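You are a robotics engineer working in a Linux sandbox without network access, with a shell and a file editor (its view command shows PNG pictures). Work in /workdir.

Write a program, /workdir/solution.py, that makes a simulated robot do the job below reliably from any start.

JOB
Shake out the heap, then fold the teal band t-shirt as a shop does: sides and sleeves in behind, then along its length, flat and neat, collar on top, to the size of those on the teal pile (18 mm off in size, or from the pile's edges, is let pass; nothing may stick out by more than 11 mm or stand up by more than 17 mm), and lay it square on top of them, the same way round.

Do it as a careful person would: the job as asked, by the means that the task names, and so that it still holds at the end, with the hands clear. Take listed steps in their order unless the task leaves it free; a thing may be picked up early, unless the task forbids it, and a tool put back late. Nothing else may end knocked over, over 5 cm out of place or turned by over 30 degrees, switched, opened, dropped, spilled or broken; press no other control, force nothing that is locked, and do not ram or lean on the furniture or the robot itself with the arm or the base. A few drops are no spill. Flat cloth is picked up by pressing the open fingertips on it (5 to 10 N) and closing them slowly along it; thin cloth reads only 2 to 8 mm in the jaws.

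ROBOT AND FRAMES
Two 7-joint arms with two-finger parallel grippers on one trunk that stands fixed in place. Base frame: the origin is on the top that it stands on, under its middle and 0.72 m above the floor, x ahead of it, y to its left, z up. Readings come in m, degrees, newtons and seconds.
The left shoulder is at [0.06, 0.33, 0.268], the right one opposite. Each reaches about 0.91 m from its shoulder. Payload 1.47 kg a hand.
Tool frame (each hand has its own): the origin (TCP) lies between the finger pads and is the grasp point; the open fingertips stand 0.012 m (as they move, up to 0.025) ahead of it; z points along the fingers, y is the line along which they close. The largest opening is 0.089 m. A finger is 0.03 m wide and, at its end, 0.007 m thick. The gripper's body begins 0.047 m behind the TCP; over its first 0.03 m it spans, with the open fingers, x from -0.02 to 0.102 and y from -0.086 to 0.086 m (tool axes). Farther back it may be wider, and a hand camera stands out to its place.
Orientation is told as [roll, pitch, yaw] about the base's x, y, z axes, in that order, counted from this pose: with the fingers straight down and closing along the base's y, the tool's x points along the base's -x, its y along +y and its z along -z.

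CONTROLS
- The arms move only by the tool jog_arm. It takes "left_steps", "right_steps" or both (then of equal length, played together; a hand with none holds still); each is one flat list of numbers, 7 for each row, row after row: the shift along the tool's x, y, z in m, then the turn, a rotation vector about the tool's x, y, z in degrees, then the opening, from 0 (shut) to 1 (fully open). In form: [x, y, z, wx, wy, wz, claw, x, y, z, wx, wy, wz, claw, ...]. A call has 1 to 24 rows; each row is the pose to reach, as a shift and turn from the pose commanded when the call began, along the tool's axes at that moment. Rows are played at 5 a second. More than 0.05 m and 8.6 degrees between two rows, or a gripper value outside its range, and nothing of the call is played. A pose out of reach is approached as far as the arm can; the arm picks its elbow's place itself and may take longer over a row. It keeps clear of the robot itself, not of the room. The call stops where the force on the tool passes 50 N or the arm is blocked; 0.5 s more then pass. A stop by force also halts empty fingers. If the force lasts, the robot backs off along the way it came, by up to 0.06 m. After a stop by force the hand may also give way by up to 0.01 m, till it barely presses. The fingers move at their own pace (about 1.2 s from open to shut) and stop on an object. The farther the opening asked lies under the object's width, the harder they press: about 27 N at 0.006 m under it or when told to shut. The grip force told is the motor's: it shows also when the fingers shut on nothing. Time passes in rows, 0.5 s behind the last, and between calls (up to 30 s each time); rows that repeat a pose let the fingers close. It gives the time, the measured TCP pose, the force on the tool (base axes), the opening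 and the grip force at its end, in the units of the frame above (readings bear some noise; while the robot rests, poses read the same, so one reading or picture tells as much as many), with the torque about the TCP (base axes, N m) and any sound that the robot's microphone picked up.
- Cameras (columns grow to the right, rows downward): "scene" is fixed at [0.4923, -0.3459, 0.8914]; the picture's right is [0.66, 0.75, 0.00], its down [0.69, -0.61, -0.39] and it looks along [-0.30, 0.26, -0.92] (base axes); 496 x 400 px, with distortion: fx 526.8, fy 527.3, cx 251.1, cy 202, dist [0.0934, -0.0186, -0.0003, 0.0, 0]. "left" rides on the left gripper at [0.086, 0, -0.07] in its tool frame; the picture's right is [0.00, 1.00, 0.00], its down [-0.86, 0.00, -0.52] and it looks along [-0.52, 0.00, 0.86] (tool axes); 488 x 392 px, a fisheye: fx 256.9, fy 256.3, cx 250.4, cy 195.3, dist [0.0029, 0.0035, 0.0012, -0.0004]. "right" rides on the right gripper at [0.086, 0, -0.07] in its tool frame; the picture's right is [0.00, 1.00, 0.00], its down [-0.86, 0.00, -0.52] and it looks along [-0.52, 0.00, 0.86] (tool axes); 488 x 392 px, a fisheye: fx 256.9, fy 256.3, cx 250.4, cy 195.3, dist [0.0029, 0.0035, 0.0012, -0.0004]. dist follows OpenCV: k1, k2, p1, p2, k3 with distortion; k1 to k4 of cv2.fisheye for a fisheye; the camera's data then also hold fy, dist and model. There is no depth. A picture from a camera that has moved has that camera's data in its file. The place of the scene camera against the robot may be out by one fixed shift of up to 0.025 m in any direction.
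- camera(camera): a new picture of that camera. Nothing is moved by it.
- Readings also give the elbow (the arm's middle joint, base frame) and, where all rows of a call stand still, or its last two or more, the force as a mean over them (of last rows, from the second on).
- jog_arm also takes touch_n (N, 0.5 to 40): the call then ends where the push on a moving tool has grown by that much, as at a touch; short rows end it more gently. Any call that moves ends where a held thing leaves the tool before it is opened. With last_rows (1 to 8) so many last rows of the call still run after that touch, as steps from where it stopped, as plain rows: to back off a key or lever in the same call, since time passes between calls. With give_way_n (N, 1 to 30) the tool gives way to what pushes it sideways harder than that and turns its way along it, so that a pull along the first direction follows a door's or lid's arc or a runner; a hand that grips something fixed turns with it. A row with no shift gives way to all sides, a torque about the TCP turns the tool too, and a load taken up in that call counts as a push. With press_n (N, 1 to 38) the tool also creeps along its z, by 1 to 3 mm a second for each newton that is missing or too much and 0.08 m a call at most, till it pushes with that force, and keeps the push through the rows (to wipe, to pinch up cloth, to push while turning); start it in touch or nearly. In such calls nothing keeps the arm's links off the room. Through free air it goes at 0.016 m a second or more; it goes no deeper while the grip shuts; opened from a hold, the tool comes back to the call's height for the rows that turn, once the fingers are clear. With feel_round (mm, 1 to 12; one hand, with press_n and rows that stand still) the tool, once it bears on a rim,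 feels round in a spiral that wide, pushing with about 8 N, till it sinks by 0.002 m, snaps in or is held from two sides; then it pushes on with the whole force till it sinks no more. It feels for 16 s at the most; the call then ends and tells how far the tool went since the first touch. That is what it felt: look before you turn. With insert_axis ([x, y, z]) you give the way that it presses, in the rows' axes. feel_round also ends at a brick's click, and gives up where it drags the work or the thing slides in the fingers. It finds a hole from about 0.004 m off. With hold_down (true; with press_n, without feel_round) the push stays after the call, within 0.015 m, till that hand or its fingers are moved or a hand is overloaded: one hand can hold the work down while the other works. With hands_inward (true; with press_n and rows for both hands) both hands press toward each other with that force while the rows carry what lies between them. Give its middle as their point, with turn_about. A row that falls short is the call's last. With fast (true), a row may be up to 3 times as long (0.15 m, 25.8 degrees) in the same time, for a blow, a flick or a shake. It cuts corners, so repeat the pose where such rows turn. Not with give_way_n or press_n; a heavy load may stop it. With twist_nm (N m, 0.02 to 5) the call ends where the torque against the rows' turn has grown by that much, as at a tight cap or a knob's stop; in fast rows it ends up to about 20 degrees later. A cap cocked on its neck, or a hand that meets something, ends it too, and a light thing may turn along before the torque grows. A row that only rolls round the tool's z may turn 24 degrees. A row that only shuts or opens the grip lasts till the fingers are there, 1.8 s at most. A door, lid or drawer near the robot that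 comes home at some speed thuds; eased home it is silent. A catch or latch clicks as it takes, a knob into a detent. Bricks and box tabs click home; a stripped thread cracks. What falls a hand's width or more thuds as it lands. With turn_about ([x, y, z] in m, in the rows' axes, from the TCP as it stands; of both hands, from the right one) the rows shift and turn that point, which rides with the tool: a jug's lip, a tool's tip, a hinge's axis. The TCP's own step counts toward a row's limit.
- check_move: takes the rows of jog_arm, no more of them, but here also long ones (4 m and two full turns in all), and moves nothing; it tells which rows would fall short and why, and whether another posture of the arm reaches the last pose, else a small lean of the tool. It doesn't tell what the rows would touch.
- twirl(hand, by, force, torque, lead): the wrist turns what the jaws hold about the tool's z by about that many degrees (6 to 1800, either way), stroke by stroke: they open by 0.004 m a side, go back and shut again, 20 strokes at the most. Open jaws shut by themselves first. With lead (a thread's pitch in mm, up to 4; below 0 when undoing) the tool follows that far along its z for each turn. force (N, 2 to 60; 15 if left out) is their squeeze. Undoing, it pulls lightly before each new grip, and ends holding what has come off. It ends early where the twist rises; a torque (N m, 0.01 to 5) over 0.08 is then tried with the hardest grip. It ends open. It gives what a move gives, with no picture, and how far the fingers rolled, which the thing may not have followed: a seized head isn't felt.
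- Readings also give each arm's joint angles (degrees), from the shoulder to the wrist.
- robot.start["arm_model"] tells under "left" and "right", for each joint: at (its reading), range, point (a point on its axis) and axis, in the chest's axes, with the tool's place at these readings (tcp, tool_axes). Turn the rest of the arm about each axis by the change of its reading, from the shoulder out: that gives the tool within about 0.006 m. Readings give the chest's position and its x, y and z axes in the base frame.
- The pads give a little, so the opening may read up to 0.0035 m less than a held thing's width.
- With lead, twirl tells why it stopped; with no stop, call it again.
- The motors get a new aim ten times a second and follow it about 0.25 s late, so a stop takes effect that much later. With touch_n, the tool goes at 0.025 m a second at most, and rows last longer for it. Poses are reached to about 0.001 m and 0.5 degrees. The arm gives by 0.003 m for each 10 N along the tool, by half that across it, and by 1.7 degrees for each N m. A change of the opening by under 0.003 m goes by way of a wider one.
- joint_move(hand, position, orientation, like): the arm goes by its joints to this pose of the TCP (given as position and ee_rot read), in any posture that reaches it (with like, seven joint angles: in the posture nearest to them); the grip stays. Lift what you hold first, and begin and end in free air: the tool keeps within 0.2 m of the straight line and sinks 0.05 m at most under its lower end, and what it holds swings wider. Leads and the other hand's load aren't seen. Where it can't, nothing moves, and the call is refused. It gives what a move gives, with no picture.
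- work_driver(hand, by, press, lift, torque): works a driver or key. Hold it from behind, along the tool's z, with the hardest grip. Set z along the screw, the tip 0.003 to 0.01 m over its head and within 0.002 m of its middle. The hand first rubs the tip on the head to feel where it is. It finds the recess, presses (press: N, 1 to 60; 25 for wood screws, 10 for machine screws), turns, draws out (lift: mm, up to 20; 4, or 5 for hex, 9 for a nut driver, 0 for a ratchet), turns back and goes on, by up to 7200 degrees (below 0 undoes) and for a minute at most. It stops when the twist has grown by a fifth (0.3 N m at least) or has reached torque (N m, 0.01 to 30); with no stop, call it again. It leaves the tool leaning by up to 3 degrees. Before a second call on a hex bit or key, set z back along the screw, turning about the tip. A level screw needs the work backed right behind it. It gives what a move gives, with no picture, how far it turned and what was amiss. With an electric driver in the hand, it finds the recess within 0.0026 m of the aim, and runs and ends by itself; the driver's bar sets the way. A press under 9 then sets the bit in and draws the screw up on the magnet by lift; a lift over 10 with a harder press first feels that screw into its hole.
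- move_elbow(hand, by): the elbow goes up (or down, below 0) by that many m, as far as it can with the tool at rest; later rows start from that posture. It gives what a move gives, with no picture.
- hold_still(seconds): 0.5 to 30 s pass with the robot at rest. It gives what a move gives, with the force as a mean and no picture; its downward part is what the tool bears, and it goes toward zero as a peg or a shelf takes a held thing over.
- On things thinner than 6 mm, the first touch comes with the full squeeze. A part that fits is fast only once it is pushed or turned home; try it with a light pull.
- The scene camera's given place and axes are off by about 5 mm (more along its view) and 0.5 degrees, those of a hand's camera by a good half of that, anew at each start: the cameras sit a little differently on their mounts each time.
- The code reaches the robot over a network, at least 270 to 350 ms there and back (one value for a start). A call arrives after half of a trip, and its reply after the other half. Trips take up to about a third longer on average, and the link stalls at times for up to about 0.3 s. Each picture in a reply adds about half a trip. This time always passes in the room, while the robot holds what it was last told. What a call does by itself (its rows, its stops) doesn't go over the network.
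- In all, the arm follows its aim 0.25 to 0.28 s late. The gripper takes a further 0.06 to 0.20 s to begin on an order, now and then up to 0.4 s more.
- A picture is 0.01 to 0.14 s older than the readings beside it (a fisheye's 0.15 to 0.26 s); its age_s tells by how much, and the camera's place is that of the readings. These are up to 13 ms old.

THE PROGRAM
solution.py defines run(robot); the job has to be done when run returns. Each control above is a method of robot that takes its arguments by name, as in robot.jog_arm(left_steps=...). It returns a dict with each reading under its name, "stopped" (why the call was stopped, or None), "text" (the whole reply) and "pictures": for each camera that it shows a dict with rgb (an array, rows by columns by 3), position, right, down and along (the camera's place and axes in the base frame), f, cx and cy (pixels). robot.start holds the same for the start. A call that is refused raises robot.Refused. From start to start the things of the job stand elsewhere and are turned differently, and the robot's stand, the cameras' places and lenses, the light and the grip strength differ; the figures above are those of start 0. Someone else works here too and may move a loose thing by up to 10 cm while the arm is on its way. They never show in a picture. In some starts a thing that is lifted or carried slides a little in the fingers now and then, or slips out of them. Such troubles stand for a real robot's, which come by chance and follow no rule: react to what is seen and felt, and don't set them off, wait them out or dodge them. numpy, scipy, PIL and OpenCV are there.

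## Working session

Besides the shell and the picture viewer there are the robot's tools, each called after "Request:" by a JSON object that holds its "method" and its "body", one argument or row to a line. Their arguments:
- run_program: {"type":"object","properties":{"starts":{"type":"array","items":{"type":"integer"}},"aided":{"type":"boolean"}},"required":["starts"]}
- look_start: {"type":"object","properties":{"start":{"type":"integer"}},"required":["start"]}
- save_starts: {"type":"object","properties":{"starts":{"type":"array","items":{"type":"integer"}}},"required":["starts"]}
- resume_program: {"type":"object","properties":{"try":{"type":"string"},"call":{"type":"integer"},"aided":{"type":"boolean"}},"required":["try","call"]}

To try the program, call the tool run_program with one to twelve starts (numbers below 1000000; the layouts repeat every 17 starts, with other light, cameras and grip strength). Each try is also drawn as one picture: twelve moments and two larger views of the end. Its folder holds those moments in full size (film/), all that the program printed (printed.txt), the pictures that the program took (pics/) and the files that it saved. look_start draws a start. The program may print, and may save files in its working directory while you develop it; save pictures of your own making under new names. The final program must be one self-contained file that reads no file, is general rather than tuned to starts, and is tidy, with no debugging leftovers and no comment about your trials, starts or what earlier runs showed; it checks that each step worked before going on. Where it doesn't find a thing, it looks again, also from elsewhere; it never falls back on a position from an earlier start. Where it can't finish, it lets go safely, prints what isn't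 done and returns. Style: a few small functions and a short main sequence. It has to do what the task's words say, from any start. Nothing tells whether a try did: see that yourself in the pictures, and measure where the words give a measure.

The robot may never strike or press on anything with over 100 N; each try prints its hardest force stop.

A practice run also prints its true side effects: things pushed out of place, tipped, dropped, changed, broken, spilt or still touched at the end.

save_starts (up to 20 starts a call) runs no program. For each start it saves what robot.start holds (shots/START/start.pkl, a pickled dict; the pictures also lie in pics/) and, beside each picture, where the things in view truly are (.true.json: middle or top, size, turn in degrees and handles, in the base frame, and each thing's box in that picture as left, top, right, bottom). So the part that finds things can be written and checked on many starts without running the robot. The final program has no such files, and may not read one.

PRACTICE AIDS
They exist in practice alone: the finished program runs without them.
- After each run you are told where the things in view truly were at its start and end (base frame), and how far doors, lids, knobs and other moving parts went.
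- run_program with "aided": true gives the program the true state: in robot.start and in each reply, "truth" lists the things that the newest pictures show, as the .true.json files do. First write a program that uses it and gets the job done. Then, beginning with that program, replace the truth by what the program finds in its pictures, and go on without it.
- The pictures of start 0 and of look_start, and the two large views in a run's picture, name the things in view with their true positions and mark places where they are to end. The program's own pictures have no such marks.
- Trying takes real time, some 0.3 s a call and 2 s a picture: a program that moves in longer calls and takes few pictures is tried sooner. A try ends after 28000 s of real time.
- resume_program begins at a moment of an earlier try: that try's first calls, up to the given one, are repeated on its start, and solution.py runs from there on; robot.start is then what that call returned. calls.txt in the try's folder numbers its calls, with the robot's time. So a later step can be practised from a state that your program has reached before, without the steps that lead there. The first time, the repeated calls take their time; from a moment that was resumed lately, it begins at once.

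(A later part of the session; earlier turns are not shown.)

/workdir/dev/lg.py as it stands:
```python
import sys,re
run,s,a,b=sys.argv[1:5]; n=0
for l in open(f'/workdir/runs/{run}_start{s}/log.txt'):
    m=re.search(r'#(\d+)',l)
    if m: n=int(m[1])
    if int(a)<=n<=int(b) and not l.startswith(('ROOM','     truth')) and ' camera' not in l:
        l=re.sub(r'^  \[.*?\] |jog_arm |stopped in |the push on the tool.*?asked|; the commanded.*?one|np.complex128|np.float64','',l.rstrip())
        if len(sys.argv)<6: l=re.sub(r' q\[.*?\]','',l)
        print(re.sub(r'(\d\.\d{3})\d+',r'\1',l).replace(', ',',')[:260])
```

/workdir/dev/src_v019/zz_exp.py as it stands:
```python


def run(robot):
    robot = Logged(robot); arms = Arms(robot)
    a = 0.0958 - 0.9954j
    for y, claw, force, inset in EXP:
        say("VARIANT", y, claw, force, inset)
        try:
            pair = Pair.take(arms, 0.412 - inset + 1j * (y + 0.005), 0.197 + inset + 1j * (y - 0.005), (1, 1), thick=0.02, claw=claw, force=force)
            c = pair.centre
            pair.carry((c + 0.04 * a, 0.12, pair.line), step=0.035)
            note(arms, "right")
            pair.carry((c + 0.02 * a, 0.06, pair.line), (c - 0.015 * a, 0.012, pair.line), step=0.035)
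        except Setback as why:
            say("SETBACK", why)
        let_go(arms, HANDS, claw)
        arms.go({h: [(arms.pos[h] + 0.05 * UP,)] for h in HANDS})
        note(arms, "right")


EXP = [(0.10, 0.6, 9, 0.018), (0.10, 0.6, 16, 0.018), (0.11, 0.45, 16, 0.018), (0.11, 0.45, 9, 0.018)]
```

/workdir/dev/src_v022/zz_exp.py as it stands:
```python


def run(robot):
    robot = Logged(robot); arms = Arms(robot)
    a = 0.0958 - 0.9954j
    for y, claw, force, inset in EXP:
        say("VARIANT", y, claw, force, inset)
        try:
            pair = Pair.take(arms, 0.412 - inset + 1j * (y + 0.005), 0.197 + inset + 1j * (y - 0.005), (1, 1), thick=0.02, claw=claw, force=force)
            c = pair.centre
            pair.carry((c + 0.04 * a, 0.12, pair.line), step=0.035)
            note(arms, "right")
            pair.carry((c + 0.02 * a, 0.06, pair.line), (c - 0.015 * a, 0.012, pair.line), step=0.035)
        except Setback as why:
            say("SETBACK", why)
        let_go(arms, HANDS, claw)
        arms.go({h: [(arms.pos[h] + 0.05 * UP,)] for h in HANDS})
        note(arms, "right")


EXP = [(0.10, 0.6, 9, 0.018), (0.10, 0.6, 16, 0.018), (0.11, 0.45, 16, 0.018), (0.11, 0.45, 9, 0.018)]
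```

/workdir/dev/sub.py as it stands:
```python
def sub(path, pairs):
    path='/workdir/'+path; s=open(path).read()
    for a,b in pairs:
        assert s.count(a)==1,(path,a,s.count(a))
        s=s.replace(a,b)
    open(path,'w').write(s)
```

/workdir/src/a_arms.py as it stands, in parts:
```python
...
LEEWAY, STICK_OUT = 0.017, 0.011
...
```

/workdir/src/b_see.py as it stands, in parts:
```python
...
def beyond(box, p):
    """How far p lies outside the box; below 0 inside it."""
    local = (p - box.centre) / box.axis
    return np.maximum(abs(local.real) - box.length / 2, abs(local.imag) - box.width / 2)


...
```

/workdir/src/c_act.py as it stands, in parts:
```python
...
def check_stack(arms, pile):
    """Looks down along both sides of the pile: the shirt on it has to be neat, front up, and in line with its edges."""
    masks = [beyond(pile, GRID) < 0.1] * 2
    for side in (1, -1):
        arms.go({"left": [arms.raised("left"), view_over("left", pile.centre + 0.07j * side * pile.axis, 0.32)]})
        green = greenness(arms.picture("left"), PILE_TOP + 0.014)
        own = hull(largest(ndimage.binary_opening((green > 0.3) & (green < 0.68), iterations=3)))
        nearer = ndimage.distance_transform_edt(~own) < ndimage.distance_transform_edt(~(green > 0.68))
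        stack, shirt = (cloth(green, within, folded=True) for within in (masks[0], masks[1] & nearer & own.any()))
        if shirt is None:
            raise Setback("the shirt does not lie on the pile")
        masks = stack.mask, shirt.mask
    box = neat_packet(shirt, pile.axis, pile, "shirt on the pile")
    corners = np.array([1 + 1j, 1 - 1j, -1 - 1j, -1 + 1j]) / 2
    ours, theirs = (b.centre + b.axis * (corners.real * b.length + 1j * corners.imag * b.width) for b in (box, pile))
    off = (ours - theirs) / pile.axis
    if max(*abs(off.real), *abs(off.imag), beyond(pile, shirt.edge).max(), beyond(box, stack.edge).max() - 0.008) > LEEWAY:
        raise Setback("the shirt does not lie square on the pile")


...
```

```bash
cd /workdir; cat src/d_main.py; cat src/y_var.py src/z_debug.py; cat dev/zz_exp.py; cat dev/build.sh
```

```text
# ---------------------------------------------------------------- the job

def attempt(arms, room, afresh):
    if afresh:
        shake_out(arms, room)
    axis = fold_sides(arms, room)
    lay_on_pile(fold_length(arms, room, axis), room)
    try:
        pat_flat(arms, room.pile)
        check_stack(arms, room.pile)
    except Setback:
        if arms.now["time"] < LAST_ATTEMPT:
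            take_back(arms, room)
        raise


def run(robot):
    arms = Arms(robot)
    try:
        room = survey(arms)
    except Setback as why:
        print(f"Not done, the shirt was not touched: {why}.")
        return
    for number in count():
        try:
            attempt(arms, room, afresh=number % 2 == 0)
            return
        except Setback as why:
            late = arms.now["time"] > LAST_ATTEMPT
            put_down(arms, room)
            if late:
                print(f"Not done, the shirt is not neatly on the pile: {why}.")
                return


LAST_ATTEMPT, LAST_SPREAD = 300, 460


# ---- development only
import os, re, time as _time
LOG = open("log.txt", "a") if "runs" in os.getcwd() else None
START = int(re.findall(r"start(\d+)", os.getcwd())[-1]) if "start" in os.getcwd() else int(os.environ.get("START", 0))
T0 = _time.time()
np.set_printoptions(precision=4, suppress=True)


def brief(x):
    if isinstance(x, SimpleNamespace):
        return {k: brief(v) for k, v in vars(x).items() if k not in ("mask", "edge", "ink")}
    return np.round(x, 4).tolist() if isinstance(x, (float, complex, np.ndarray, np.generic)) and not isinstance(x, np.bool_) else x


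def say(*a):
    print(*map(brief, a), file=LOG, flush=True)


def hook(name, before=None, after=None):
    f = globals()[name]
    def g(*a, **k):
        if before: before(*a, **k)
        r = f(*a, **k)
        if after: after(r, *a, **k)
        return r
    globals()[name] = g


def _neat(thing, axis, length, width, what):
    box = rectangle(thing, axis)
    local = (thing.edge - box.centre) / box.axis
    say(what.upper().split()[-1].replace("PILE", "STACK"), box, "beyond %.4f fill %.3f" % (beyond(box, thing.edge).max(), thing.area / box.length / box.width), thing.face_up and print_place(thing, box),
        [round(1000 * np.ptp(local.imag[abs(local.real - u * box.length) < 0.01])) for u in np.linspace(-0.42, 0.45, 7)])


def _crease(r, shirt, side):
    local = (shirt.edge - side.neck) / side.axis
    along, across = local.real, local.imag * side.sign
    part = (across < -0.06) & (along > 0.07) & (along < HEM.real - 0.035)
    if part.sum() >= 60:
        line = np.polyfit(along[part], across[part], 1); off = np.polyval(line, along) - across
        say("  crease", np.polyval(line, [0.04, HEM.real]) + STRIP / 2, off.max(), off[part].min())


hook("survey", after=lambda r, *a: say("ROOM far=%.4f right=%.4f middle=%.4f" % (r.far, r.right, r.middle), r.pile))
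hook("find_side", after=lambda r, shirt, far: say("SEEN area %.3f up %s" % (shirt.area, shirt.face_up), r))
hook("first_crease", after=_crease)
hook("find_pile", after=lambda r, *a: say("  pile", r))
hook("neat_box", _neat)
hook("lay_by_corners", lambda arms, room, shirt, c: say("CORNERS", np.array(c)))
hook("shake_out", lambda arms, room, by_end=False: say("ENDSHAKE" if by_end else "SHAKE"))
for _n, _t in (("lay_by_side", "SIDE"), ("fold_second_side", "FOLD"), ("take_back", "TAKEBACK"), ("pat_flat", "PAT")):
    hook(_n, lambda *a, _t=_t: say(_t))
hook("find_shirt", after=lambda r, *a, **k: say("  area", r and r.area))
hook("brush_off", lambda arms, strokes: abs(strokes["left"]) > 0.03 and arms.picture("left"))
hook("pat_flat", lambda arms, pile: (arms.go({"left": [view_over("left", pile.centre, 0.32)]}), arms.picture("left")))
hook("check_stack", after=lambda *a: say("DONE"))
_init = Setback.__init__
Setback.__init__ = lambda self, *a: (say("SETBACK", *a), _init(self, *a))[1]


class Logged:
    def __init__(self, robot):
        self.r, self.start, self.Refused, self.n = robot, robot.start, robot.Refused, 0

    def __getattr__(self, name):
        def call(**k):
            r = getattr(self.r, name)(**k)
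            self.n += 1
            hands = [h for h in HANDS if h + "_steps" in k or k.get("hand") == h]
            opts = {a: b for a, b in k.items() if "steps" not in a and name != "joint_move"}
            notes = [l for l in r.get("text", "").split("\n") if re.search("reach|thud|short", l)]
            say("  [%4.0f] t=%.1f #%d %s %s" % (_time.time() - T0, r.get("time", -1), self.n, name, len(k[hands[0] + "_steps"]) // 7 if name == "jog_arm" else ""), opts or "",
                (r.get("stopped") or "").split(";")[0].replace("the force on the tool changed by as much as was asked", "touch"),
                *["%s %s F%s w%.1f q%s" % (h[0].upper(), r[h + "_position"], r[h + "_wrist_force"], 1000 * r[h + "_grip_width"], np.round(r[h + "_joint angles"]).astype(int).tolist()) for h in hands], *notes)
            if name == "camera":
                for o in r.get("truth") or []:
                    if "band" in o["name"]:
                        say("     truth", {a: b for a, b in o.items() if a not in ("name", "box")})
            return r
        return call


_run = run


def run(robot):
    _run(Logged(robot))


_LAY = {0:(.54,-.43,.367+.267j,93),1:(.645,-.37,.412+.301j,95),2:(.595,-.43,.372+.262j,76),4:(.6,-.53,.358+.209j,105),5:(.64,-.38,.417+.356j,111),6:(.635,-.37,.423+.336j,74),7:(.69,-.43,.455+.29j,80),8:(.64,-.37,.441+.349j,82),9:(.74,-.37,.54+.341j,106),10:(.69,-.43,.544+.263j,107),11:(.55,-.43,.317+.296j,74),12:(.55,-.43,.345+.251j,99),13:(.74,-.37,.541+.345j,107),14:(.74,-.37,.557+.3j,97),15:(.74,-.38,.536+.32j,111),16:(.545,-.48,.319+.206j,75)}


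def dev_room():
    far, right, c, yaw = _LAY[START % 17]
    pile = SimpleNamespace(centre=c, axis=np.exp(1j * np.radians(yaw - 90)), length=LENGTH, width=WIDTH, print=0.013 - 0.004j)
    left = (pile.centre + pile.axis * (np.array([-1, 1]) * LENGTH - 1j * WIDTH) / 2).imag.min()
    return SimpleNamespace(far=far, right=right, pile=pile, middle=max(left - 0.275, right + 0.27))


def note(arms, *cams):
    for c in cams:
        arms.picture(c)


def soft(name, fallback):
    f = globals()[name]
    def g(*a):
        try:
            return f(*a)
        except Setback:
            return fallback(*a)
    globals()[name] = g


soft("neat_box", lambda thing, axis, *a: rectangle(thing, axis))
hook("check", lambda arms, hands: note(arms, "left", "right"))
hook("brush_off", after=lambda r, arms, s: note(arms, "left"))
hook("end_spots", after=lambda r, *a: say("  spots", np.array([p for p, _ in r.values()])))


def run(robot):
    arms = Arms(Logged(robot)); room = dev_room(); axis = 1j
    try:
        lay_on_pile(fold_length(arms, room, axis), room)
        arms.go({"left": [view_over("left", room.pile.centre, 0.32)]}); note(arms, "left")
        pat_flat(arms, room.pile)
        check_stack(arms, room.pile)
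    except Setback:
        pass
cd /workdir/src; cat a_arms.py b_see.py c_act.py d_main.py y_var.py z_debug.py > ../solution.py
```

```bash
cd /workdir; sh dev/build.sh; cat dev/zz_exp.py >> solution.py; python -c "import ast;ast.parse(open('solution.py').read())"
```

```text
(no output)
```

Request:
{"method": "resume_program", "body": {
  "try": "023_start58",
  "call": 102,
  "aided": true
}}

```text
start 58: the program ran to its end; ended at 439 s after 72 calls; force stops 0; side effects: none; picture: runs/033_start58/film.png
truly, at the start (base frame, m): teal band t-shirt middle [0.576, -0.214, 0.035], its own corners (two of the hem, then the upper outer ends) [[0.497, -0.199, 0.002], [0.575, -0.191, 0.001], [0.579, -0.314, 0.001], [0.526, -0.134, 0.003]], the middle of its top edge [0.661, -0.279, 0.002], 17% lying open; folded teal t-shirt middle [0.455, 0.291, 0.031], turned 80.0 degrees; folded teal t-shirt middle [0.457, 0.294, 0.01], turned 78.0 degrees
truly, at the end (base frame, m): teal band t-shirt middle [0.467, 0.292, 0.052], its own corners (two of the hem, then the upper outer ends) [[0.346, 0.273, 0.055], [0.378, 0.369, 0.058], [0.442, 0.25, 0.046], [0.463, 0.348, 0.059]], the middle of its top edge [0.364, 0.315, 0.053], 27% lying open; folded teal t-shirt middle [0.454, 0.291, 0.031], turned 80.0 degrees; folded teal t-shirt middle [0.457, 0.294, 0.01], turned 78.0 degrees
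```

```bash
cd /workdir; export OMP_NUM_THREADS=1 OPENBLAS_NUM_THREADS=1; sh dev/build.sh; python dev/lg.py 033 58 5 99 | cut -c1-260; H=1 python dev/top.py 033
```

```text
  area 0.093
STRIP {'centre': (0.326-0.111j),'axis': (-0.139+0.990j),'length': 0.479,'width': 0.197} beyond 0.006 fill 0.987 False [198,199,198,197,196,194,192]
  spots [(0.378+0.139j),(0.204+0.115j)]
t=324.3 #6 joint_move    R [0.210,0.061,0.164] F[-0.1,-0.2,0.4] w88.8
t=327.1 #7 joint_move    L [0.385,0.087,0.164] F[0.3,0.3,0.1] w89.0
t=329.2 #8 6   L [0.378,0.135,0.025] F[-0.2,0.8,1.8] w50.0 R [0.205,0.112,0.025] F[-1.2,-0.8,3.3] w50.4
t=337.5 #9 11   L [0.382,0.118,0.027] F[-0.3,-1.0,6.1] w3.6 R [0.209,0.097,0.027] F[1.7,-1.1,6.8] w4.1
t=341.5 #12 10   L [0.385,0.127,0.274] F[-0.8,0.4,-1.0] w3.6 R [0.203,0.095,0.273] F[0.2,1.4,-0.3] w3.6
t=344.1 #15 3   L [0.398,0.040,0.258] F[-0.9,-0.5,-0.5] w3.6 R [0.218,0.008,0.257] F[0.2,-0.1,-0.9] w3.6
  area 0.028
  spots [(0.432-0.173j),(0.258-0.197j)]
t=347.1 #19 2   L [0.407,0.045,0.215] F[0.1,0.1,0.3] w3.6 R [0.226,0.013,0.212] F[0.8,-0.3,-0.3] w3.6
t=351.5 #22 12   L [0.431,-0.137,0.039] F[-0.7,0.8,2.3] w3.6 R [0.250,-0.161,0.037] F[-0.4,-0.6,1.3] w4.1
t=356.6 #26 6   L [0.458,-0.174,0.098] F[-0.2,-0.4,-0.2] w35.4 R [0.236,-0.203,0.096] F[0.1,0.7,-0.7] w36.2
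t=359.2 #28 5   L [0.457,-0.178,0.293] F[0.6,-0.1,-0.7] w35.4 R [0.237,-0.206,0.293] F[0.2,-0.1,0.3] w35.5
t=362.1 #29 joint_move    L [0.295,0.330,0.423] F[-0.7,-0.3,0.6] w35.4
t=364.1 #30 joint_move    R [0.305,-0.109,0.354] F[0.1,1.2,0.4] w36.0
t=365.7 #31 1   L [0.295,0.33,0.425] F[0.2,-0.1,-0.3] w88.7 R [0.305,-0.110,0.354] F[-0.3,0.0,-0.5] w88.2
  area 0.048
PACKET {'centre': (0.333-0.067j),'axis': (-0.095+0.995j),'length': 0.244,'width': 0.202} beyond 0.000 fill 0.983 False [196,202,203,204,202,201,199]
t=367.8 #33 3   L [0.419,0.292,0.423] F[0.8,0.1,0.1] w88.7
  pile {'centre': (0.461+0.291j),'axis': (0.986-0.165j),'length': 0.239,'width': 0.21,'print': (0.013-0.004j)}
  spots [(0.430-0.172j),(0.255-0.189j)]
t=370.1 #35 joint_move    R [0.250,-0.130,0.165] F[0.6,-0.2,-0.9] w88.2
t=372.3 #36 joint_move    L [0.424,-0.115,0.165] F[-0.5,0.0,-0.1] w88.7
t=374.8 #37 6   L [0.430,-0.162,0.027] F[0.7,1.1,2.5] w61.3 R [0.256,-0.179,0.028] F[-0.4,-0.4,3.6] w60.7
t=382.8 #38 11   L [0.429,-0.145,0.030] F[0.1,-0.3,5.8] w6.7 R [0.256,-0.159,0.030] F[-1.4,-2.4,12.9] w7.6
t=386.1 #41 6   L [0.421,-0.095,0.125] F[0.4,0.3,-0.7] w5.1 R [0.245,-0.114,0.123] F[-0.2,-0.9,-0.3] w6.3
t=390.1 #44 6   L [0.393,0.037,0.258] F[0.2,-0.5,0.0] w5.1 R [0.219,0.019,0.259] F[0.6,0.6,-0.3] w6.3
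  area None
  area 0.020
t=397.1 #49 18   L [0.625,0.354,0.319] F[0.2,0.6,0.2] w5.1 R [0.593,0.172,0.316] F[1.0,0.8,-0.2] w6.3
t=400.3 #52 3   L [0.625,0.355,0.244] F[-0.5,-0.3,0.0] w5.1 R [0.594,0.174,0.245] F[0.4,-0.3,0.1] w6.3
t=404.6 #55 12   L [0.392,0.393,0.081] F[1.9,-1.1,2.1] w5.1 R [0.363,0.219,0.083] F[0.6,-0.6,2.3] w6.3
t=409.9 #59 6   L [0.354,0.419,0.139] F[0.1,0.4,-0.1] w35.6 R [0.320,0.205,0.140] F[-0.3,-0.2,-0.3] w35.3
t=412.9 #61 8   L [0.350,0.420,0.293] F[-0.1,1.1,-0.2] w35.6 R [0.360,-0.109,0.294] F[-0.3,0.1,0.3] w35.3
t=416.0 #62 11   L [0.423,0.297,0.343] F[-0.2,-0.5,-0.3] w88.8
t=417.7 #64 1   L [0.423,0.296,0.343] F[0.7,-0.4,-0.7] w88.8
PAT
t=423.9 #66 24   L [0.559,0.345,0.119] F[0.7,0.5,-0.3] w40.3
t=429.6 #67 24   L [0.483,0.219,0.120] F[0.2,-0.5,0.0] w40.3
t=433.6 #68 16   L [0.364,0.240,0.120] F[0.0,0.6,0.0] w40.3
t=436.1 #69 8   L [0.434,0.360,0.342] F[0.0,0.3,-0.2] w88.6
t=438.5 #71 4   L [0.413,0.233,0.343] F[-0.3,-0.5,0.2] w88.6
STACK {'centre': (0.460+0.288j),'axis': (0.986-0.165j),'length': 0.235,'width': 0.210} beyond 0.001 fill 0.975 (0.015+0.001j) [192,201,208,212,212,209,204]
DONE
```

View /workdir/runs/033_start58/film.png

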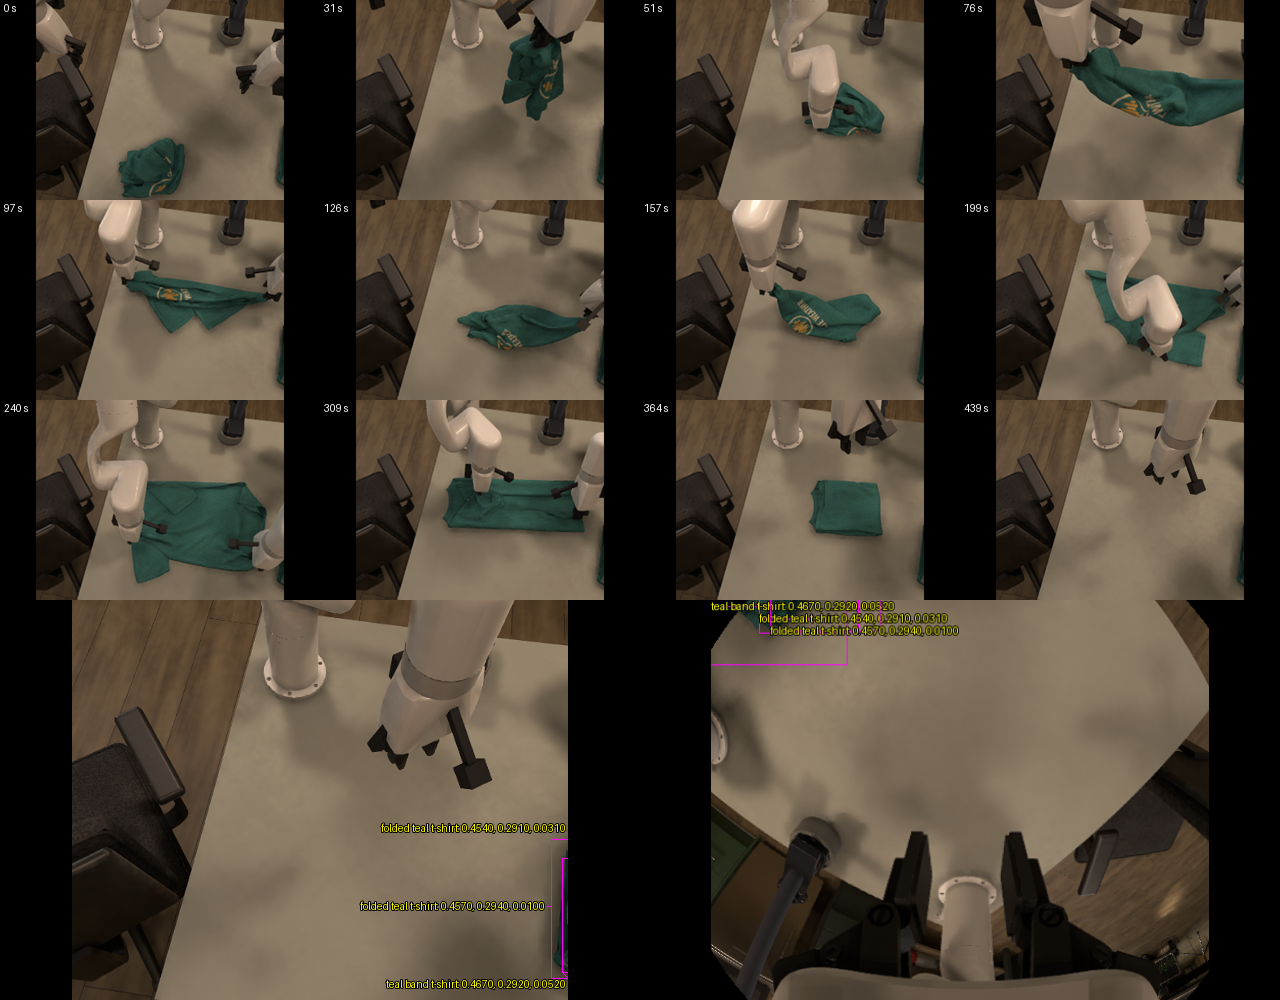

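View /workdir/view/a.png

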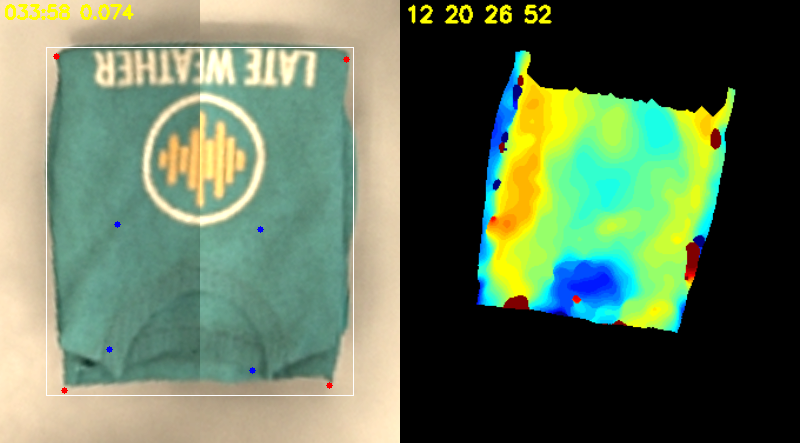

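```bash
cd /workdir; cat dev/top.py; grep truth runs/033_start58/log.txt | tail -2; ls runs/033_start58; head -20 runs/033_start58/calls.txt | cut -c1-200
```

```text
"""Final stack of each run: both views, height map; true pile outline."""
import sys,re; sys.path[:0]=['/workdir/dev','/workdir']
from height import *
LAY = {0:(.367+.267j,93),1:(.412+.301j,95),2:(.372+.262j,76),4:(.358+.209j,105),5:(.417+.356j,111),6:(.423+.336j,74),7:(.455+.291j,80),8:(.441+.349j,82),9:(.54+.341j,106),10:(.544+.263j,107),11:(.317+.296j,74),12:(.345+.251j,99),13:(.541+.345j,107),14:(.557+.3j,97),15:(.536+.32j,111),16:(.319+.206j,75)}
ims=[]
for a in sys.argv[1:]:
  for d in sorted(glob.glob(f'/workdir/runs/{a}' if '_' in a else f'/workdir/runs/{a}_start*'),key=lambda s:int(s.split('start')[1])):
    run=os.path.basename(d); s=int(run.split('start')[1]); ps=pics(run); k=-1; found=[]; truth=None
    if os.path.exists(d+'/log.txt'):
        for l in open(d+'/log.txt'):
            if ' camera ' in l: k+=1
            if l.startswith('     truth'): truth=eval(l[10:])
            if l.startswith('STACK'): found.append((k,truth))
    else: found=[(len(ps)-1,None)]
    for k,truth in found:
        c,yaw=LAY[s%17]; ax=np.exp(1j*np.radians(yaw-90)); A,B=load(ps[k-1]),load(ps[k])
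        G=c+ax*(0.155+0.14j-0.0007*(np.arange(443)[:,None]+1j*np.arange(400)))
        px=lambda z:np.array([((0.155+0.14j-(z-c)/ax)/0.0007).imag,((0.155+0.14j-(z-c)/ax)/0.0007).real]).T.astype('i4')
        o=[ortho(p,G,0.052).astype(float) for p in(A,B)]; im=np.hstack([o[0][:,:200],o[1][:,200:]])
        im=np.ascontiguousarray((255*np.clip(im/np.percentile(im,98),0,1)**.85).astype('u1'))
        cv2.polylines(im,[px(c+ax*np.array([.122+.1075j,.122-.1075j,-.122-.1075j,-.122+.1075j]))],1,(255,255,255),1)
        if truth:
            for p in truth['corners']: cv2.circle(im,tuple(px(np.array(complex(*p[:2]))).tolist()),3,(255,0,0),-1)
            for p in truth['own_corners']: cv2.circle(im,tuple(px(np.array(complex(*p[:2]))).tolist()),3,(0,0,255),-1)
        ims.append(label(im,'%s %s'%(run.replace('_start',':'),truth['top_z'] if truth else '')))
        if os.environ.get('H'): ims.append(cv2.resize(sweep(A,B,0.041,c)[1],(400,400)))
grid(ims,min(len(ims),int(os.environ.get('N',4))),'a.png')
     truth {'centre': [0.467, 0.292, 0.052], 'corners': [[0.549, 0.17, 0.058], [0.586, 0.37, 0.047], [0.355, 0.405, 0.051], [0.326, 0.222, 0.054]], 'top_z': 0.074, 'own_corners': [[0.346, 0.273, 0.055], [0.378, 0.369, 0.058], [0.442, 0.25, 0.046], [0.463, 0.348, 0.059]], 'lies_open': 0.27, 'neck': [0.364, 0.315, 0.053]}
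     truth {'centre': [0.467, 0.292, 0.052], 'corners': [[0.549, 0.17, 0.058], [0.586, 0.37, 0.047], [0.355, 0.405, 0.051], [0.326, 0.222, 0.054]], 'top_z': 0.074, 'own_corners': [[0.346, 0.273, 0.055], [0.378, 0.369, 0.058], [0.442, 0.25, 0.046], [0.463, 0.348, 0.059]], 'lies_open': 0.27, 'neck': [0.364, 0.315, 0.053]}
calls.txt
film
film.png
log.txt
pics
printed.txt
solution.py
1 3.7 s joint_move
2 7.5 s joint_move
3 7.9 s camera
4 9.7 s jog_arm
5 10.0 s camera
6 11.3 s jog_arm
7 11.7 s camera
8 14.6 s jog_arm
9 15.0 s camera
10 18.5 s jog_arm
11 22.4 s jog_arm
12 26.8 s jog_arm
13 31.1 s jog_arm
14 33.4 s jog_arm
15 38.4 s jog_arm
16 40.2 s jog_arm
17 43.7 s jog_arm
18 44.1 s camera
19 48.6 s jog_arm
20 50.9 s jog_arm
```

```bash
cd /workdir; export OMP_NUM_THREADS=1 OPENBLAS_NUM_THREADS=1
python - <<'E'
import sys; sys.path.insert(0,'/workdir/dev')
from sub import sub
sub('src/c_act.py',[("""    if max(*abs(off.real), *abs(off.imag), beyond(pile, shirt.edge).max(), beyond(box, stack.edge).max() - 0.008) > LEEWAY:
""","""    rim = beyond(pile, shirt.edge)
    if max(*abs(off.real), *abs(off.imag), rim.max() + 0.003, -rim.min() - 0.008, beyond(box, stack.edge).max() - 0.008) > LEEWAY:
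""")])
E
printf '\n\nLAST_ATTEMPT, LAST_SPREAD = 600, 800\n' > src/y_var.py
sh dev/build.sh; cat dev/stk.py | head -40; timeout 200 python dev/stk.py 033 032 031 029 2>&1 | cut -c1-220 | tail -20; timeout 250 python dev/dry.py 4 2>&1 | tail -5 | cut -c1-200
```

```text
import sys,re; sys.path[:0]=['/workdir/dev','/workdir']
from util import *
import solution as S
from types import SimpleNamespace as NS
def px(z): c=(S.CORNER-z)/S.CELL; return np.array([c.imag,c.real]).T
ims=[]; got=[]
S.hook('cloth',after=lambda r,*a,**k: got.append(r))
for a in sys.argv[1:]:
  for d in sorted(glob.glob(f'/workdir/runs/{a}' if '_' in a else f'/workdir/runs/{a}_start*'),key=lambda s:int(s.split('start')[1])):
    run=os.path.basename(d); ps=pics(run); k=-1
    for l in open(d+'/log.txt'):
        if ' camera ' in l: k+=1
        if l.startswith('  pile'): pile=NS(**{'print':0.013-0.004j,**eval(l[7:])})
        if l.startswith('STACK'):
            two=[load(p) for p in ps[k-1:k+1]]; it=iter(two); print(run)
            arms=NS(go=lambda *a:None,raised=lambda h:(),picture=lambda h:next(it))
            try: S.check_stack(arms,pile)
            except S.Setback as e: pass
            st,sh=got[-2:]; b=S.beyond(pile,(sh or st).edge); print('   beyond pile',b.max().round(4),b.min().round(4)); x,y=px(pile.centre).astype(int); g=S.greenness(two[1],S.PILE_TOP+0.014)
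            for im in [(255*(S.from_above(two[1],S.PILE_TOP+0.014)/255)**.7).astype('u1')]+([cv2.applyColorMap((np.nan_to_num(g).clip(0,1)*255).astype('u1'),cv2.COLORMAP_JET)[...,::-1]] if os.environ.get('G') else []):
                im=cv2.resize(im[y-80:y+80,x-80:x+80],None,fx=3,fy=3,interpolation=cv2.INTER_CUBIC)
                for t,col in ((st,(255,255,255)),(sh,(255,0,0))):
                    if t: cv2.polylines(im,[((px(t.edge)-[x-80,y-80]+.33)*3).astype('i4')],1,col,1)
                ims.append(label(im,run))
grid(ims,min(4,len(ims)),'a.png')
033_start58
STACK {'centre': (0.4604+0.2888j), 'axis': (0.9863-0.165j), 'length': 0.2351, 'width': 0.2108} beyond 0.0010 fill 0.975 (0.0152+0.0012j) [192, 201, 208, 212, 212, 209, 204]
DONE
   beyond pile 0.004 -0.0121
032_start89
STACK {'centre': (0.3641+0.2036j), 'axis': (0.9537+0.3007j), 'length': 0.2308, 'width': 0.2148} beyond 0.0031 fill 0.970 (0.0034-0.0071j) [219, 218, 214, 211, 208, 204, 191]
SETBACK the shirt does not lie square on the pile
   beyond pile 0.0145 -0.0159
032_start101
STACK {'centre': (0.3133+0.2113j), 'axis': (0.9304-0.3665j), 'length': 0.2363, 'width': 0.1997} beyond 0.0008 fill 0.982 (-0.009+0.0098j) [192, 197, 200, 200, 200, 199, 196]
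SETBACK the shirt does not lie square on the pile
   beyond pile 0.0089 -0.0193
031_start58
STACK {'centre': (0.4839+0.2843j), 'axis': (0.9816-0.1908j), 'length': 0.2314, 'width': 0.2096} beyond 0.0006 fill 0.973 (-0.0009+0.0003j) [198, 207, 209, 210, 210, 208, 201]
SETBACK the shirt does not lie square on the pile
   beyond pile 0.022 -0.0341
029_start58
STACK {'centre': (0.4499+0.2932j), 'axis': (0.9877-0.1564j), 'length': 0.2385, 'width': 0.2122} beyond 0.0017 fill 0.957 (0.0155+0.0049j) [197, 206, 212, 215, 214, 208, 188]
SETBACK the shirt does not lie square on the pile
   beyond pile 0.0106 -0.0271
PACKET beyond 0.0000 fill 0.990 call 78 t 167
PAT call 89 t 195
STACK beyond 0.0003 fill 1.013 call 94 t 215
DONE call 94 t 215
time 215.10000000000005
```

Request:
{"method": "run_program", "body": {
  "starts": [102,103,104,106,107,108,110,111,113,114,116,118],
  "aided": true
}}

```text
start 102: the program ran to its end; ended at 756 s after 291 calls; force stops 0; side effects: none; picture: runs/034_start102/film.png
truly, at the start (base frame, m): teal band t-shirt middle [0.406, -0.232, 0.035], its own corners (two of the hem, then the upper outer ends) [[0.325, -0.228, 0.002], [0.401, -0.209, 0.001], [0.423, -0.33, 0.001], [0.344, -0.159, 0.003]], the middle of its top edge [0.499, -0.283, 0.002], 17% lying open; folded teal t-shirt middle [0.367, 0.268, 0.031], turned 93.0 degrees; folded teal t-shirt middle [0.368, 0.262, 0.01], turned 91.0 degrees
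truly, at the end (base frame, m): teal band t-shirt middle [0.358, 0.011, 0.02], its own corners (two of the hem, then the upper outer ends) [[0.351, 0.022, 0.002], [0.333, 0.138, 0.018], [0.332, 0.03, 0.009], [0.389, 0.014, 0.018]], the middle of its top edge [0.369, 0.072, 0.044], 21% lying open; folded teal t-shirt middle [0.367, 0.268, 0.031], turned 93.0 degrees; folded teal t-shirt middle [0.368, 0.262, 0.01], turned 91.0 degrees
truly, parts that move: office chair seat turns from 0 (shut) to 90 (open) degrees: 0 at the start, 0 to 0 on the way, 0 at the end
Not done, the shirt is not neatly on the pile: the hands did not get hold of both halves.

start 103: the simulator could not run this start; take another

start 104: the program ran to its end; ended at 326 s after 131 calls; force stops 0; side effects: none; picture: runs/034_start104/film.png
truly, at the start (base frame, m): teal band t-shirt middle [0.47, -0.147, 0.035], its own corners (two of the hem, then the upper outer ends) [[0.39, -0.135, 0.002], [0.467, -0.124, 0.001], [0.476, -0.247, 0.001], [0.417, -0.068, 0.003]], the middle of its top edge [0.557, -0.208, 0.002], 17% lying open; folded teal t-shirt middle [0.371, 0.262, 0.031], turned 76.0 degrees; folded teal t-shirt middle [0.373, 0.262, 0.01], turned 74.0 degrees
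truly, at the end (base frame, m): teal band t-shirt middle [0.381, 0.27, 0.053], its own corners (two of the hem, then the upper outer ends) [[0.247, 0.256, 0.054], [0.308, 0.365, 0.052], [0.352, 0.215, 0.051], [0.386, 0.316, 0.061]], the middle of its top edge [0.279, 0.298, 0.053], 26% lying open; folded teal t-shirt middle [0.371, 0.262, 0.031], turned 76.0 degrees; folded teal t-shirt middle [0.373, 0.262, 0.01], turned 74.0 degrees
truly, parts that move: office chair seat turns from 0 (shut) to 90 (open) degrees: 0 at the start, 0 to 0 on the way, 0 at the end

start 106: the program ran to its end; ended at 838 s after 320 calls; force stops 0; side effects: none; picture: runs/034_start106/film.png
truly, at the start (base frame, m): teal band t-shirt middle [0.409, -0.328, 0.035], its own corners (two of the hem, then the upper outer ends) [[0.338, -0.291, 0.002], [0.414, -0.306, 0.001], [0.383, -0.425, 0.001], [0.384, -0.237, 0.003]], the middle of its top edge [0.472, -0.414, 0.002], 17% lying open; folded teal t-shirt middle [0.358, 0.209, 0.031], turned 105.0 degrees; folded teal t-shirt middle [0.359, 0.2, 0.01], turned 102.0 degrees
truly, at the end (base frame, m): teal band t-shirt middle [0.348, -0.232, 0.006], its own corners (two of the hem, then the upper outer ends) [[0.221, 0.008, 0.006], [0.491, -0.012, 0.018], [0.572, -0.355, 0.001], [0.355, -0.345, 0.008]], the middle of its top edge [0.308, -0.442, 0.002], 77% lying open; folded teal t-shirt middle [0.358, 0.209, 0.031], turned 105.0 degrees; yellow jack plug middle [0.292, 0.44, 0.007], turned 180.0 degrees; green jack plug middle [0.325, 0.44, 0.007], turned -180.0 degrees; yellow jack plug middle [0.258, 0.44, 0.007], turned -180.0 degrees; folded teal t-shirt middle [0.359, 0.2, 0.01], turned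 102.0 degrees; green jack plug middle [0.359, 0.44, 0.007], turned 180.0 degrees; red jack plug middle [0.392, 0.44, 0.007], turned -180.0 degrees
truly, parts that move: office chair seat turns from 0 (shut) to 90 (open) degrees: 0 at the start, 0 to 0 on the way, 0 at the end
Not done, the shirt is not neatly on the pile: the shirt does not come to lie flat.

start 107: the program ran to its end; ended at 527 s after 204 calls; force stops 0; side effects: none; picture: runs/034_start107/film.png
truly, at the start (base frame, m): teal band t-shirt middle [0.525, -0.114, 0.035], its own corners (two of the hem, then the upper outer ends) [[0.448, -0.09, 0.002], [0.526, -0.091, 0.001], [0.516, -0.214, 0.001], [0.485, -0.029, 0.003]], the middle of its top edge [0.601, -0.188, 0.002], 17% lying open; folded teal t-shirt middle [0.417, 0.356, 0.031], turned 111.0 degrees; folded teal t-shirt middle [0.419, 0.35, 0.01], turned 108.0 degrees
truly, at the end (base frame, m): teal band t-shirt middle [0.426, 0.368, 0.052], its own corners (two of the hem, then the upper outer ends) [[0.346, 0.271, 0.048], [0.31, 0.356, 0.051], [0.438, 0.32, 0.047], [0.382, 0.402, 0.056]], the middle of its top edge [0.308, 0.338, 0.052], 29% lying open; folded teal t-shirt middle [0.417, 0.356, 0.031], turned 111.0 degrees; folded teal t-shirt middle [0.419, 0.35, 0.01], turned 108.0 degrees
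truly, parts that move: office chair seat turns from 0 (shut) to 90 (open) degrees: 0 at the start, 0 to 0 on the way, 0 at the end

start 108: the program ran to its end; ended at 420 s after 163 calls; force stops 0; side effects: none; picture: runs/034_start108/film.png
truly, at the start (base frame, m): teal band t-shirt middle [0.498, -0.132, 0.035], its own corners (two of the hem, then the upper outer ends) [[0.417, -0.136, 0.002], [0.491, -0.11, 0.001], [0.524, -0.229, 0.001], [0.43, -0.065, 0.003]], the middle of its top edge [0.595, -0.175, 0.002], 17% lying open; folded teal t-shirt middle [0.423, 0.336, 0.031], turned 74.0 degrees; folded teal t-shirt middle [0.425, 0.334, 0.01], turned 71.0 degrees
truly, at the end (base frame, m): teal band t-shirt middle [0.432, 0.334, 0.052], its own corners (two of the hem, then the upper outer ends) [[0.298, 0.299, 0.049], [0.334, 0.417, 0.052], [0.427, 0.288, 0.048], [0.436, 0.38, 0.056]], the middle of its top edge [0.32, 0.385, 0.055], 28% lying open; folded teal t-shirt middle [0.423, 0.336, 0.031], turned 74.0 degrees; folded teal t-shirt middle [0.425, 0.334, 0.01], turned 71.0 degrees
truly, parts that move: office chair seat turns from 0 (shut) to 90 (open) degrees: 0 at the start, 0 to 0 on the way, 0 at the end

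start 110: the program ran to its end; ended at 922 s after 349 calls; force stops 0; side effects: none; picture: runs/034_start110/film.png
truly, at the start (base frame, m): teal band t-shirt middle [0.505, -0.209, 0.035], its own corners (two of the hem, then the upper outer ends) [[0.425, -0.195, 0.002], [0.503, -0.186, 0.001], [0.509, -0.309, 0.001], [0.454, -0.129, 0.003]], the middle of its top edge [0.59, -0.272, 0.002], 17% lying open; folded teal t-shirt middle [0.441, 0.349, 0.031], turned 82.0 degrees; folded teal t-shirt middle [0.444, 0.352, 0.01], turned 79.0 degrees
truly, at the end (base frame, m): teal band t-shirt middle [0.444, 0.34, 0.051], its own corners (two of the hem, then the upper outer ends) [[0.315, 0.353, 0.052], [0.354, 0.433, 0.051], [0.411, 0.292, 0.052], [0.447, 0.397, 0.057]], the middle of its top edge [0.347, 0.389, 0.056], 28% lying open; folded teal t-shirt middle [0.432, 0.347, 0.031], turned 72.0 degrees; folded teal t-shirt middle [0.433, 0.343, 0.01], turned 69.0 degrees

start 111: the program ran to its end; ended at 876 s after 340 calls; force stops 0; side effects: none; picture: runs/034_start111/film.png
truly, at the start (base frame, m): teal band t-shirt middle [0.617, -0.155, 0.035], its own corners (two of the hem, then the upper outer ends) [[0.536, -0.16, 0.002], [0.609, -0.133, 0.001], [0.644, -0.251, 0.001], [0.548, -0.09, 0.003]], the middle of its top edge [0.714, -0.196, 0.002], 17% lying open; folded teal t-shirt middle [0.54, 0.341, 0.031], turned 106.0 degrees; folded teal t-shirt middle [0.541, 0.332, 0.01], turned 103.0 degrees
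truly, at the end (base frame, m): teal band t-shirt middle [0.541, 0.345, 0.052], its own corners (two of the hem, then the upper outer ends) [[0.443, 0.258, 0.053], [0.419, 0.364, 0.051], [0.536, 0.303, 0.049], [0.501, 0.389, 0.056]], the middle of its top edge [0.431, 0.32, 0.057], 27% lying open; folded teal t-shirt middle [0.54, 0.341, 0.031], turned 106.0 degrees; folded teal t-shirt middle [0.541, 0.332, 0.01], turned 103.0 degrees

start 113: the program ran to its end; ended at 350 s after 147 calls; force stops 0; side effects: none; picture: runs/034_start113/film.png
truly, at the start (base frame, m): teal band t-shirt middle [0.419, -0.175, 0.035], its own corners (two of the hem, then the upper outer ends) [[0.338, -0.171, 0.002], [0.414, -0.152, 0.001], [0.436, -0.273, 0.001], [0.357, -0.103, 0.003]], the middle of its top edge [0.512, -0.226, 0.002], 17% lying open
truly, at the end (base frame, m): teal band t-shirt middle [0.328, 0.297, 0.053], its own corners (two of the hem, then the upper outer ends) [[0.197, 0.28, 0.052], [0.267, 0.379, 0.053], [0.325, 0.322, 0.051], [0.316, 0.357, 0.056]], the middle of its top edge [0.226, 0.329, 0.048], 27% lying open; folded teal t-shirt middle [0.317, 0.296, 0.031], turned 74.0 degrees; folded teal t-shirt middle [0.319, 0.294, 0.01], turned 72.0 degrees
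truly, parts that move: office chair seat turns from 0 (shut) to 90 (open) degrees: 0 at the start, 0 to 0 on the way, 0 at the end

start 114: the program ran to its end; ended at 859 s after 330 calls; force stops 0; side effects: none; picture: runs/034_start114/film.png
truly, at the start (base frame, m): teal band t-shirt middle [0.43, -0.184, 0.035], its own corners (two of the hem, then the upper outer ends) [[0.35, -0.19, 0.002], [0.423, -0.162, 0.001], [0.46, -0.28, 0.001], [0.361, -0.12, 0.003]], the middle of its top edge [0.529, -0.223, 0.002], 17% lying open; folded teal t-shirt middle [0.345, 0.251, 0.031], turned 99.0 degrees; folded teal t-shirt middle [0.345, 0.242, 0.01], turned 96.0 degrees
truly, at the end (base frame, m): teal band t-shirt middle [0.294, -0.16, 0.007], its own corners (two of the hem, then the upper outer ends) [[0.222, 0.126, 0.016], [0.381, -0.057, 0.002], [0.26, -0.408, 0.01], [0.517, -0.119, 0.005]], the middle of its top edge [0.323, -0.333, 0.002], 54% lying open; folded teal t-shirt middle [0.345, 0.251, 0.031], turned 99.0 degrees; folded teal t-shirt middle [0.345, 0.242, 0.01], turned 96.0 degrees
truly, parts that move: office chair seat turns from 0 (shut) to 90 (open) degrees: 0 at the start, 0 to 0 on the way, 0 at the end
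Not done, the shirt is not neatly on the pile: the shirt does not come to lie flat.

start 116: the program ran to its end; ended at 559 s after 220 calls; force stops 0; side effects: none; picture: runs/034_start116/film.png
truly, at the start (base frame, m): teal band t-shirt middle [0.628, -0.122, 0.035], its own corners (two of the hem, then the upper outer ends) [[0.548, -0.114, 0.002], [0.625, -0.1, 0.001], [0.64, -0.222, 0.001], [0.571, -0.047, 0.003]], the middle of its top edge [0.718, -0.179, 0.002], 17% lying open; folded teal t-shirt middle [0.557, 0.3, 0.031], turned 97.0 degrees
truly, at the end (base frame, m): teal band t-shirt middle [0.571, 0.302, 0.052], its own corners (two of the hem, then the upper outer ends) [[0.461, 0.216, 0.049], [0.456, 0.338, 0.051], [0.571, 0.283, 0.046], [0.545, 0.339, 0.057]], the middle of its top edge [0.455, 0.301, 0.051], 29% lying open; folded teal t-shirt middle [0.557, 0.3, 0.031], turned 97.0 degrees; folded teal t-shirt middle [0.557, 0.291, 0.01], turned 95.0 degrees
truly, parts that move: office chair seat turns from 0 (shut) to 90 (open) degrees: 0 at the start, 0 to 0 on the way, 0 at the end

start 118: the program ran to its end; ended at 900 s after 351 calls; force stops 0; side effects: none; picture: runs/034_start118/film.png
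truly, at the start (base frame, m): teal band t-shirt middle [0.338, -0.304, 0.035], its own corners (two of the hem, then the upper outer ends) [[0.266, -0.268, 0.002], [0.343, -0.281, 0.001], [0.314, -0.401, 0.001], [0.312, -0.213, 0.003]], the middle of its top edge [0.402, -0.389, 0.002], 17% lying open; folded teal t-shirt middle [0.319, 0.206, 0.031], turned 75.0 degrees; folded teal t-shirt middle [0.321, 0.204, 0.01], turned 72.0 degrees
truly, at the end (base frame, m): teal band t-shirt middle [0.304, -0.063, 0.012], its own corners (two of the hem, then the upper outer ends) [[0.249, -0.185, 0.012], [0.347, -0.179, 0.005], [0.319, -0.078, 0.021], [0.364, -0.082, 0.009]], the middle of its top edge [0.329, -0.178, 0.002], 25% lying open; folded teal t-shirt middle [0.319, 0.206, 0.031], turned 75.0 degrees; folded teal t-shirt middle [0.321, 0.204, 0.01], turned 72.0 degrees; green jack plug middle [0.309, 0.49, 0.007], turned 180.0 degrees; green jack plug middle [0.275, 0.49, 0.007], turned -180.0 degrees
truly, parts that move: office chair seat turns from 0 (shut) to 90 (open) degrees: 0 at the start, 0 to 0 on the way, 0 at the end
Not done, the shirt is not neatly on the pile: the left hand fell short.
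```

```bash
cd /workdir; export OMP_NUM_THREADS=1 OPENBLAS_NUM_THREADS=1; cat dev/acts.py; python dev/acts.py 034 | cut -c1-900; python dev/top.py 034
```

```text
import sys,re,glob
for d in sorted(glob.glob(f'/workdir/runs/{sys.argv[1]}_start*'),key=lambda s:int(s.split('start')[1])):
    out=[];t=0;n=0
    for l in open(d+'/log.txt'):
        m=re.search(r't=(\d+\.\d) #(\d+)',l)
        if m: t=float(m[1]);n=int(m[2])
        if re.match('SHAKE|SIDE|CORNERS|TUCK|STRIP|PACKET|SETBACK|[A-Z]{3,}',l) and not l.startswith(('SEEN','ROOM')):
            w=l.split()[0]; out.append(f'{w}@{n}'+('('+l[8:60].strip()+')' if w=='SETBACK' else ''))
    print(d.split('/')[-1],' '.join(out))
034_start102 SHAKE@6 SIDE@46 SIDE@62 FOLD@78 STRIP@89 PACKET@105 PAT@123 STACK@130 SETBACK@130(the shirt on the pile does not show its front as the) TAKEBACK@130 CORNERS@148 CORNERS@164 CORNERS@180 SIDE@196 SIDE@212 SIDE@228 FOLD@244 STRIP@255 PACKET@271 SETBACK@280(the hands did not get hold of both halves)
034_start104 SHAKE@6 SIDE@46 SIDE@62 FOLD@78 STRIP@89 PACKET@105 PAT@123 STACK@130 DONE@130
034_start106 SHAKE@6 SIDE@48 SIDE@64 SIDE@80 FOLD@96 STRIP@107 PACKET@123 PAT@141 STACK@148 SETBACK@148(the shirt on the pile does not show its front as the) TAKEBACK@148 ENDSHAKE@166 CORNERS@207 CORNERS@223 CORNERS@239 SIDE@255 SIDE@271 SIDE@287 SIDE@303 SETBACK@315(the shirt does not come to lie flat)
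034_start107 SHAKE@6 ENDSHAKE@46 CORNERS@87 CORNERS@103 SIDE@119 SIDE@135 FOLD@151 STRIP@162 PACKET@178 PAT@196 STACK@203 DONE@203
034_start108 SHAKE@6 CORNERS@46 CORNERS@62 SIDE@78 SIDE@94 FOLD@110 STRIP@121 PACKET@137 PAT@155 STACK@162 DONE@162
034_start110 SHAKE@6 SETBACK@31(the shirt hangs too short) ENDSHAKE@45 CORNERS@86 CORNERS@102 SETBACK@109(stopped in row 8 (right hand): the held thing left t) SHAKE@118 ENDSHAKE@159 CORNERS@200 CORNERS@216 CORNERS@232 CORNERS@248 SIDE@264 SIDE@280 FOLD@296 STRIP@307 PACKET@323 PAT@341 STACK@348 DONE@348
034_start111 SHAKE@6 CORNERS@46 CORNERS@62 SIDE@78 FOLD@94 STRIP@105 PACKET@121 PAT@140 STACK@147 SETBACK@147(the shirt does not lie square on the pile) TAKEBACK@147 ENDSHAKE@165 CORNERS@206 CORNERS@222 CORNERS@238 SIDE@254 SIDE@270 FOLD@286 STRIP@297 PACKET@313 PAT@332 STACK@339 DONE@339
034_start113 SHAKE@6 SIDE@46 SIDE@62 SIDE@78 FOLD@94 STRIP@105 PACKET@121 PAT@139 STACK@146 DONE@146
034_start114 SHAKE@6 CORNERS@46 SIDE@62 SIDE@78 FOLD@94 STRIP@105 PACKET@121 SETBACK@130(the hands did not get hold of both halves) SHAKE@145 CORNERS@191 CORNERS@207 CORNERS@223 CORNERS@239 CORNERS@255 CORNERS@271 SHAKE@287 SETBACK@325(the shirt does not come to lie flat)
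034_start116 SHAKE@6 ENDSHAKE@46 SIDE@87 CORNERS@103 SIDE@119 SIDE@135 SIDE@151 FOLD@167 STRIP@178 PACKET@194 PAT@212 STACK@219 DONE@219
034_start118 SHAKE@6 SIDE@46 SIDE@62 SIDE@78 FOLD@94 STRIP@105 PACKET@121 PAT@139 STACK@146 SETBACK@146(the shirt does not lie square on the pile) TAKEBACK@146 ENDSHAKE@164 SHAKE@205 CORNERS@247 CORNERS@263 SIDE@279 SIDE@295 FOLD@311 STRIP@322 PACKET@338 SETBACK@346(the left hand fell short)
```

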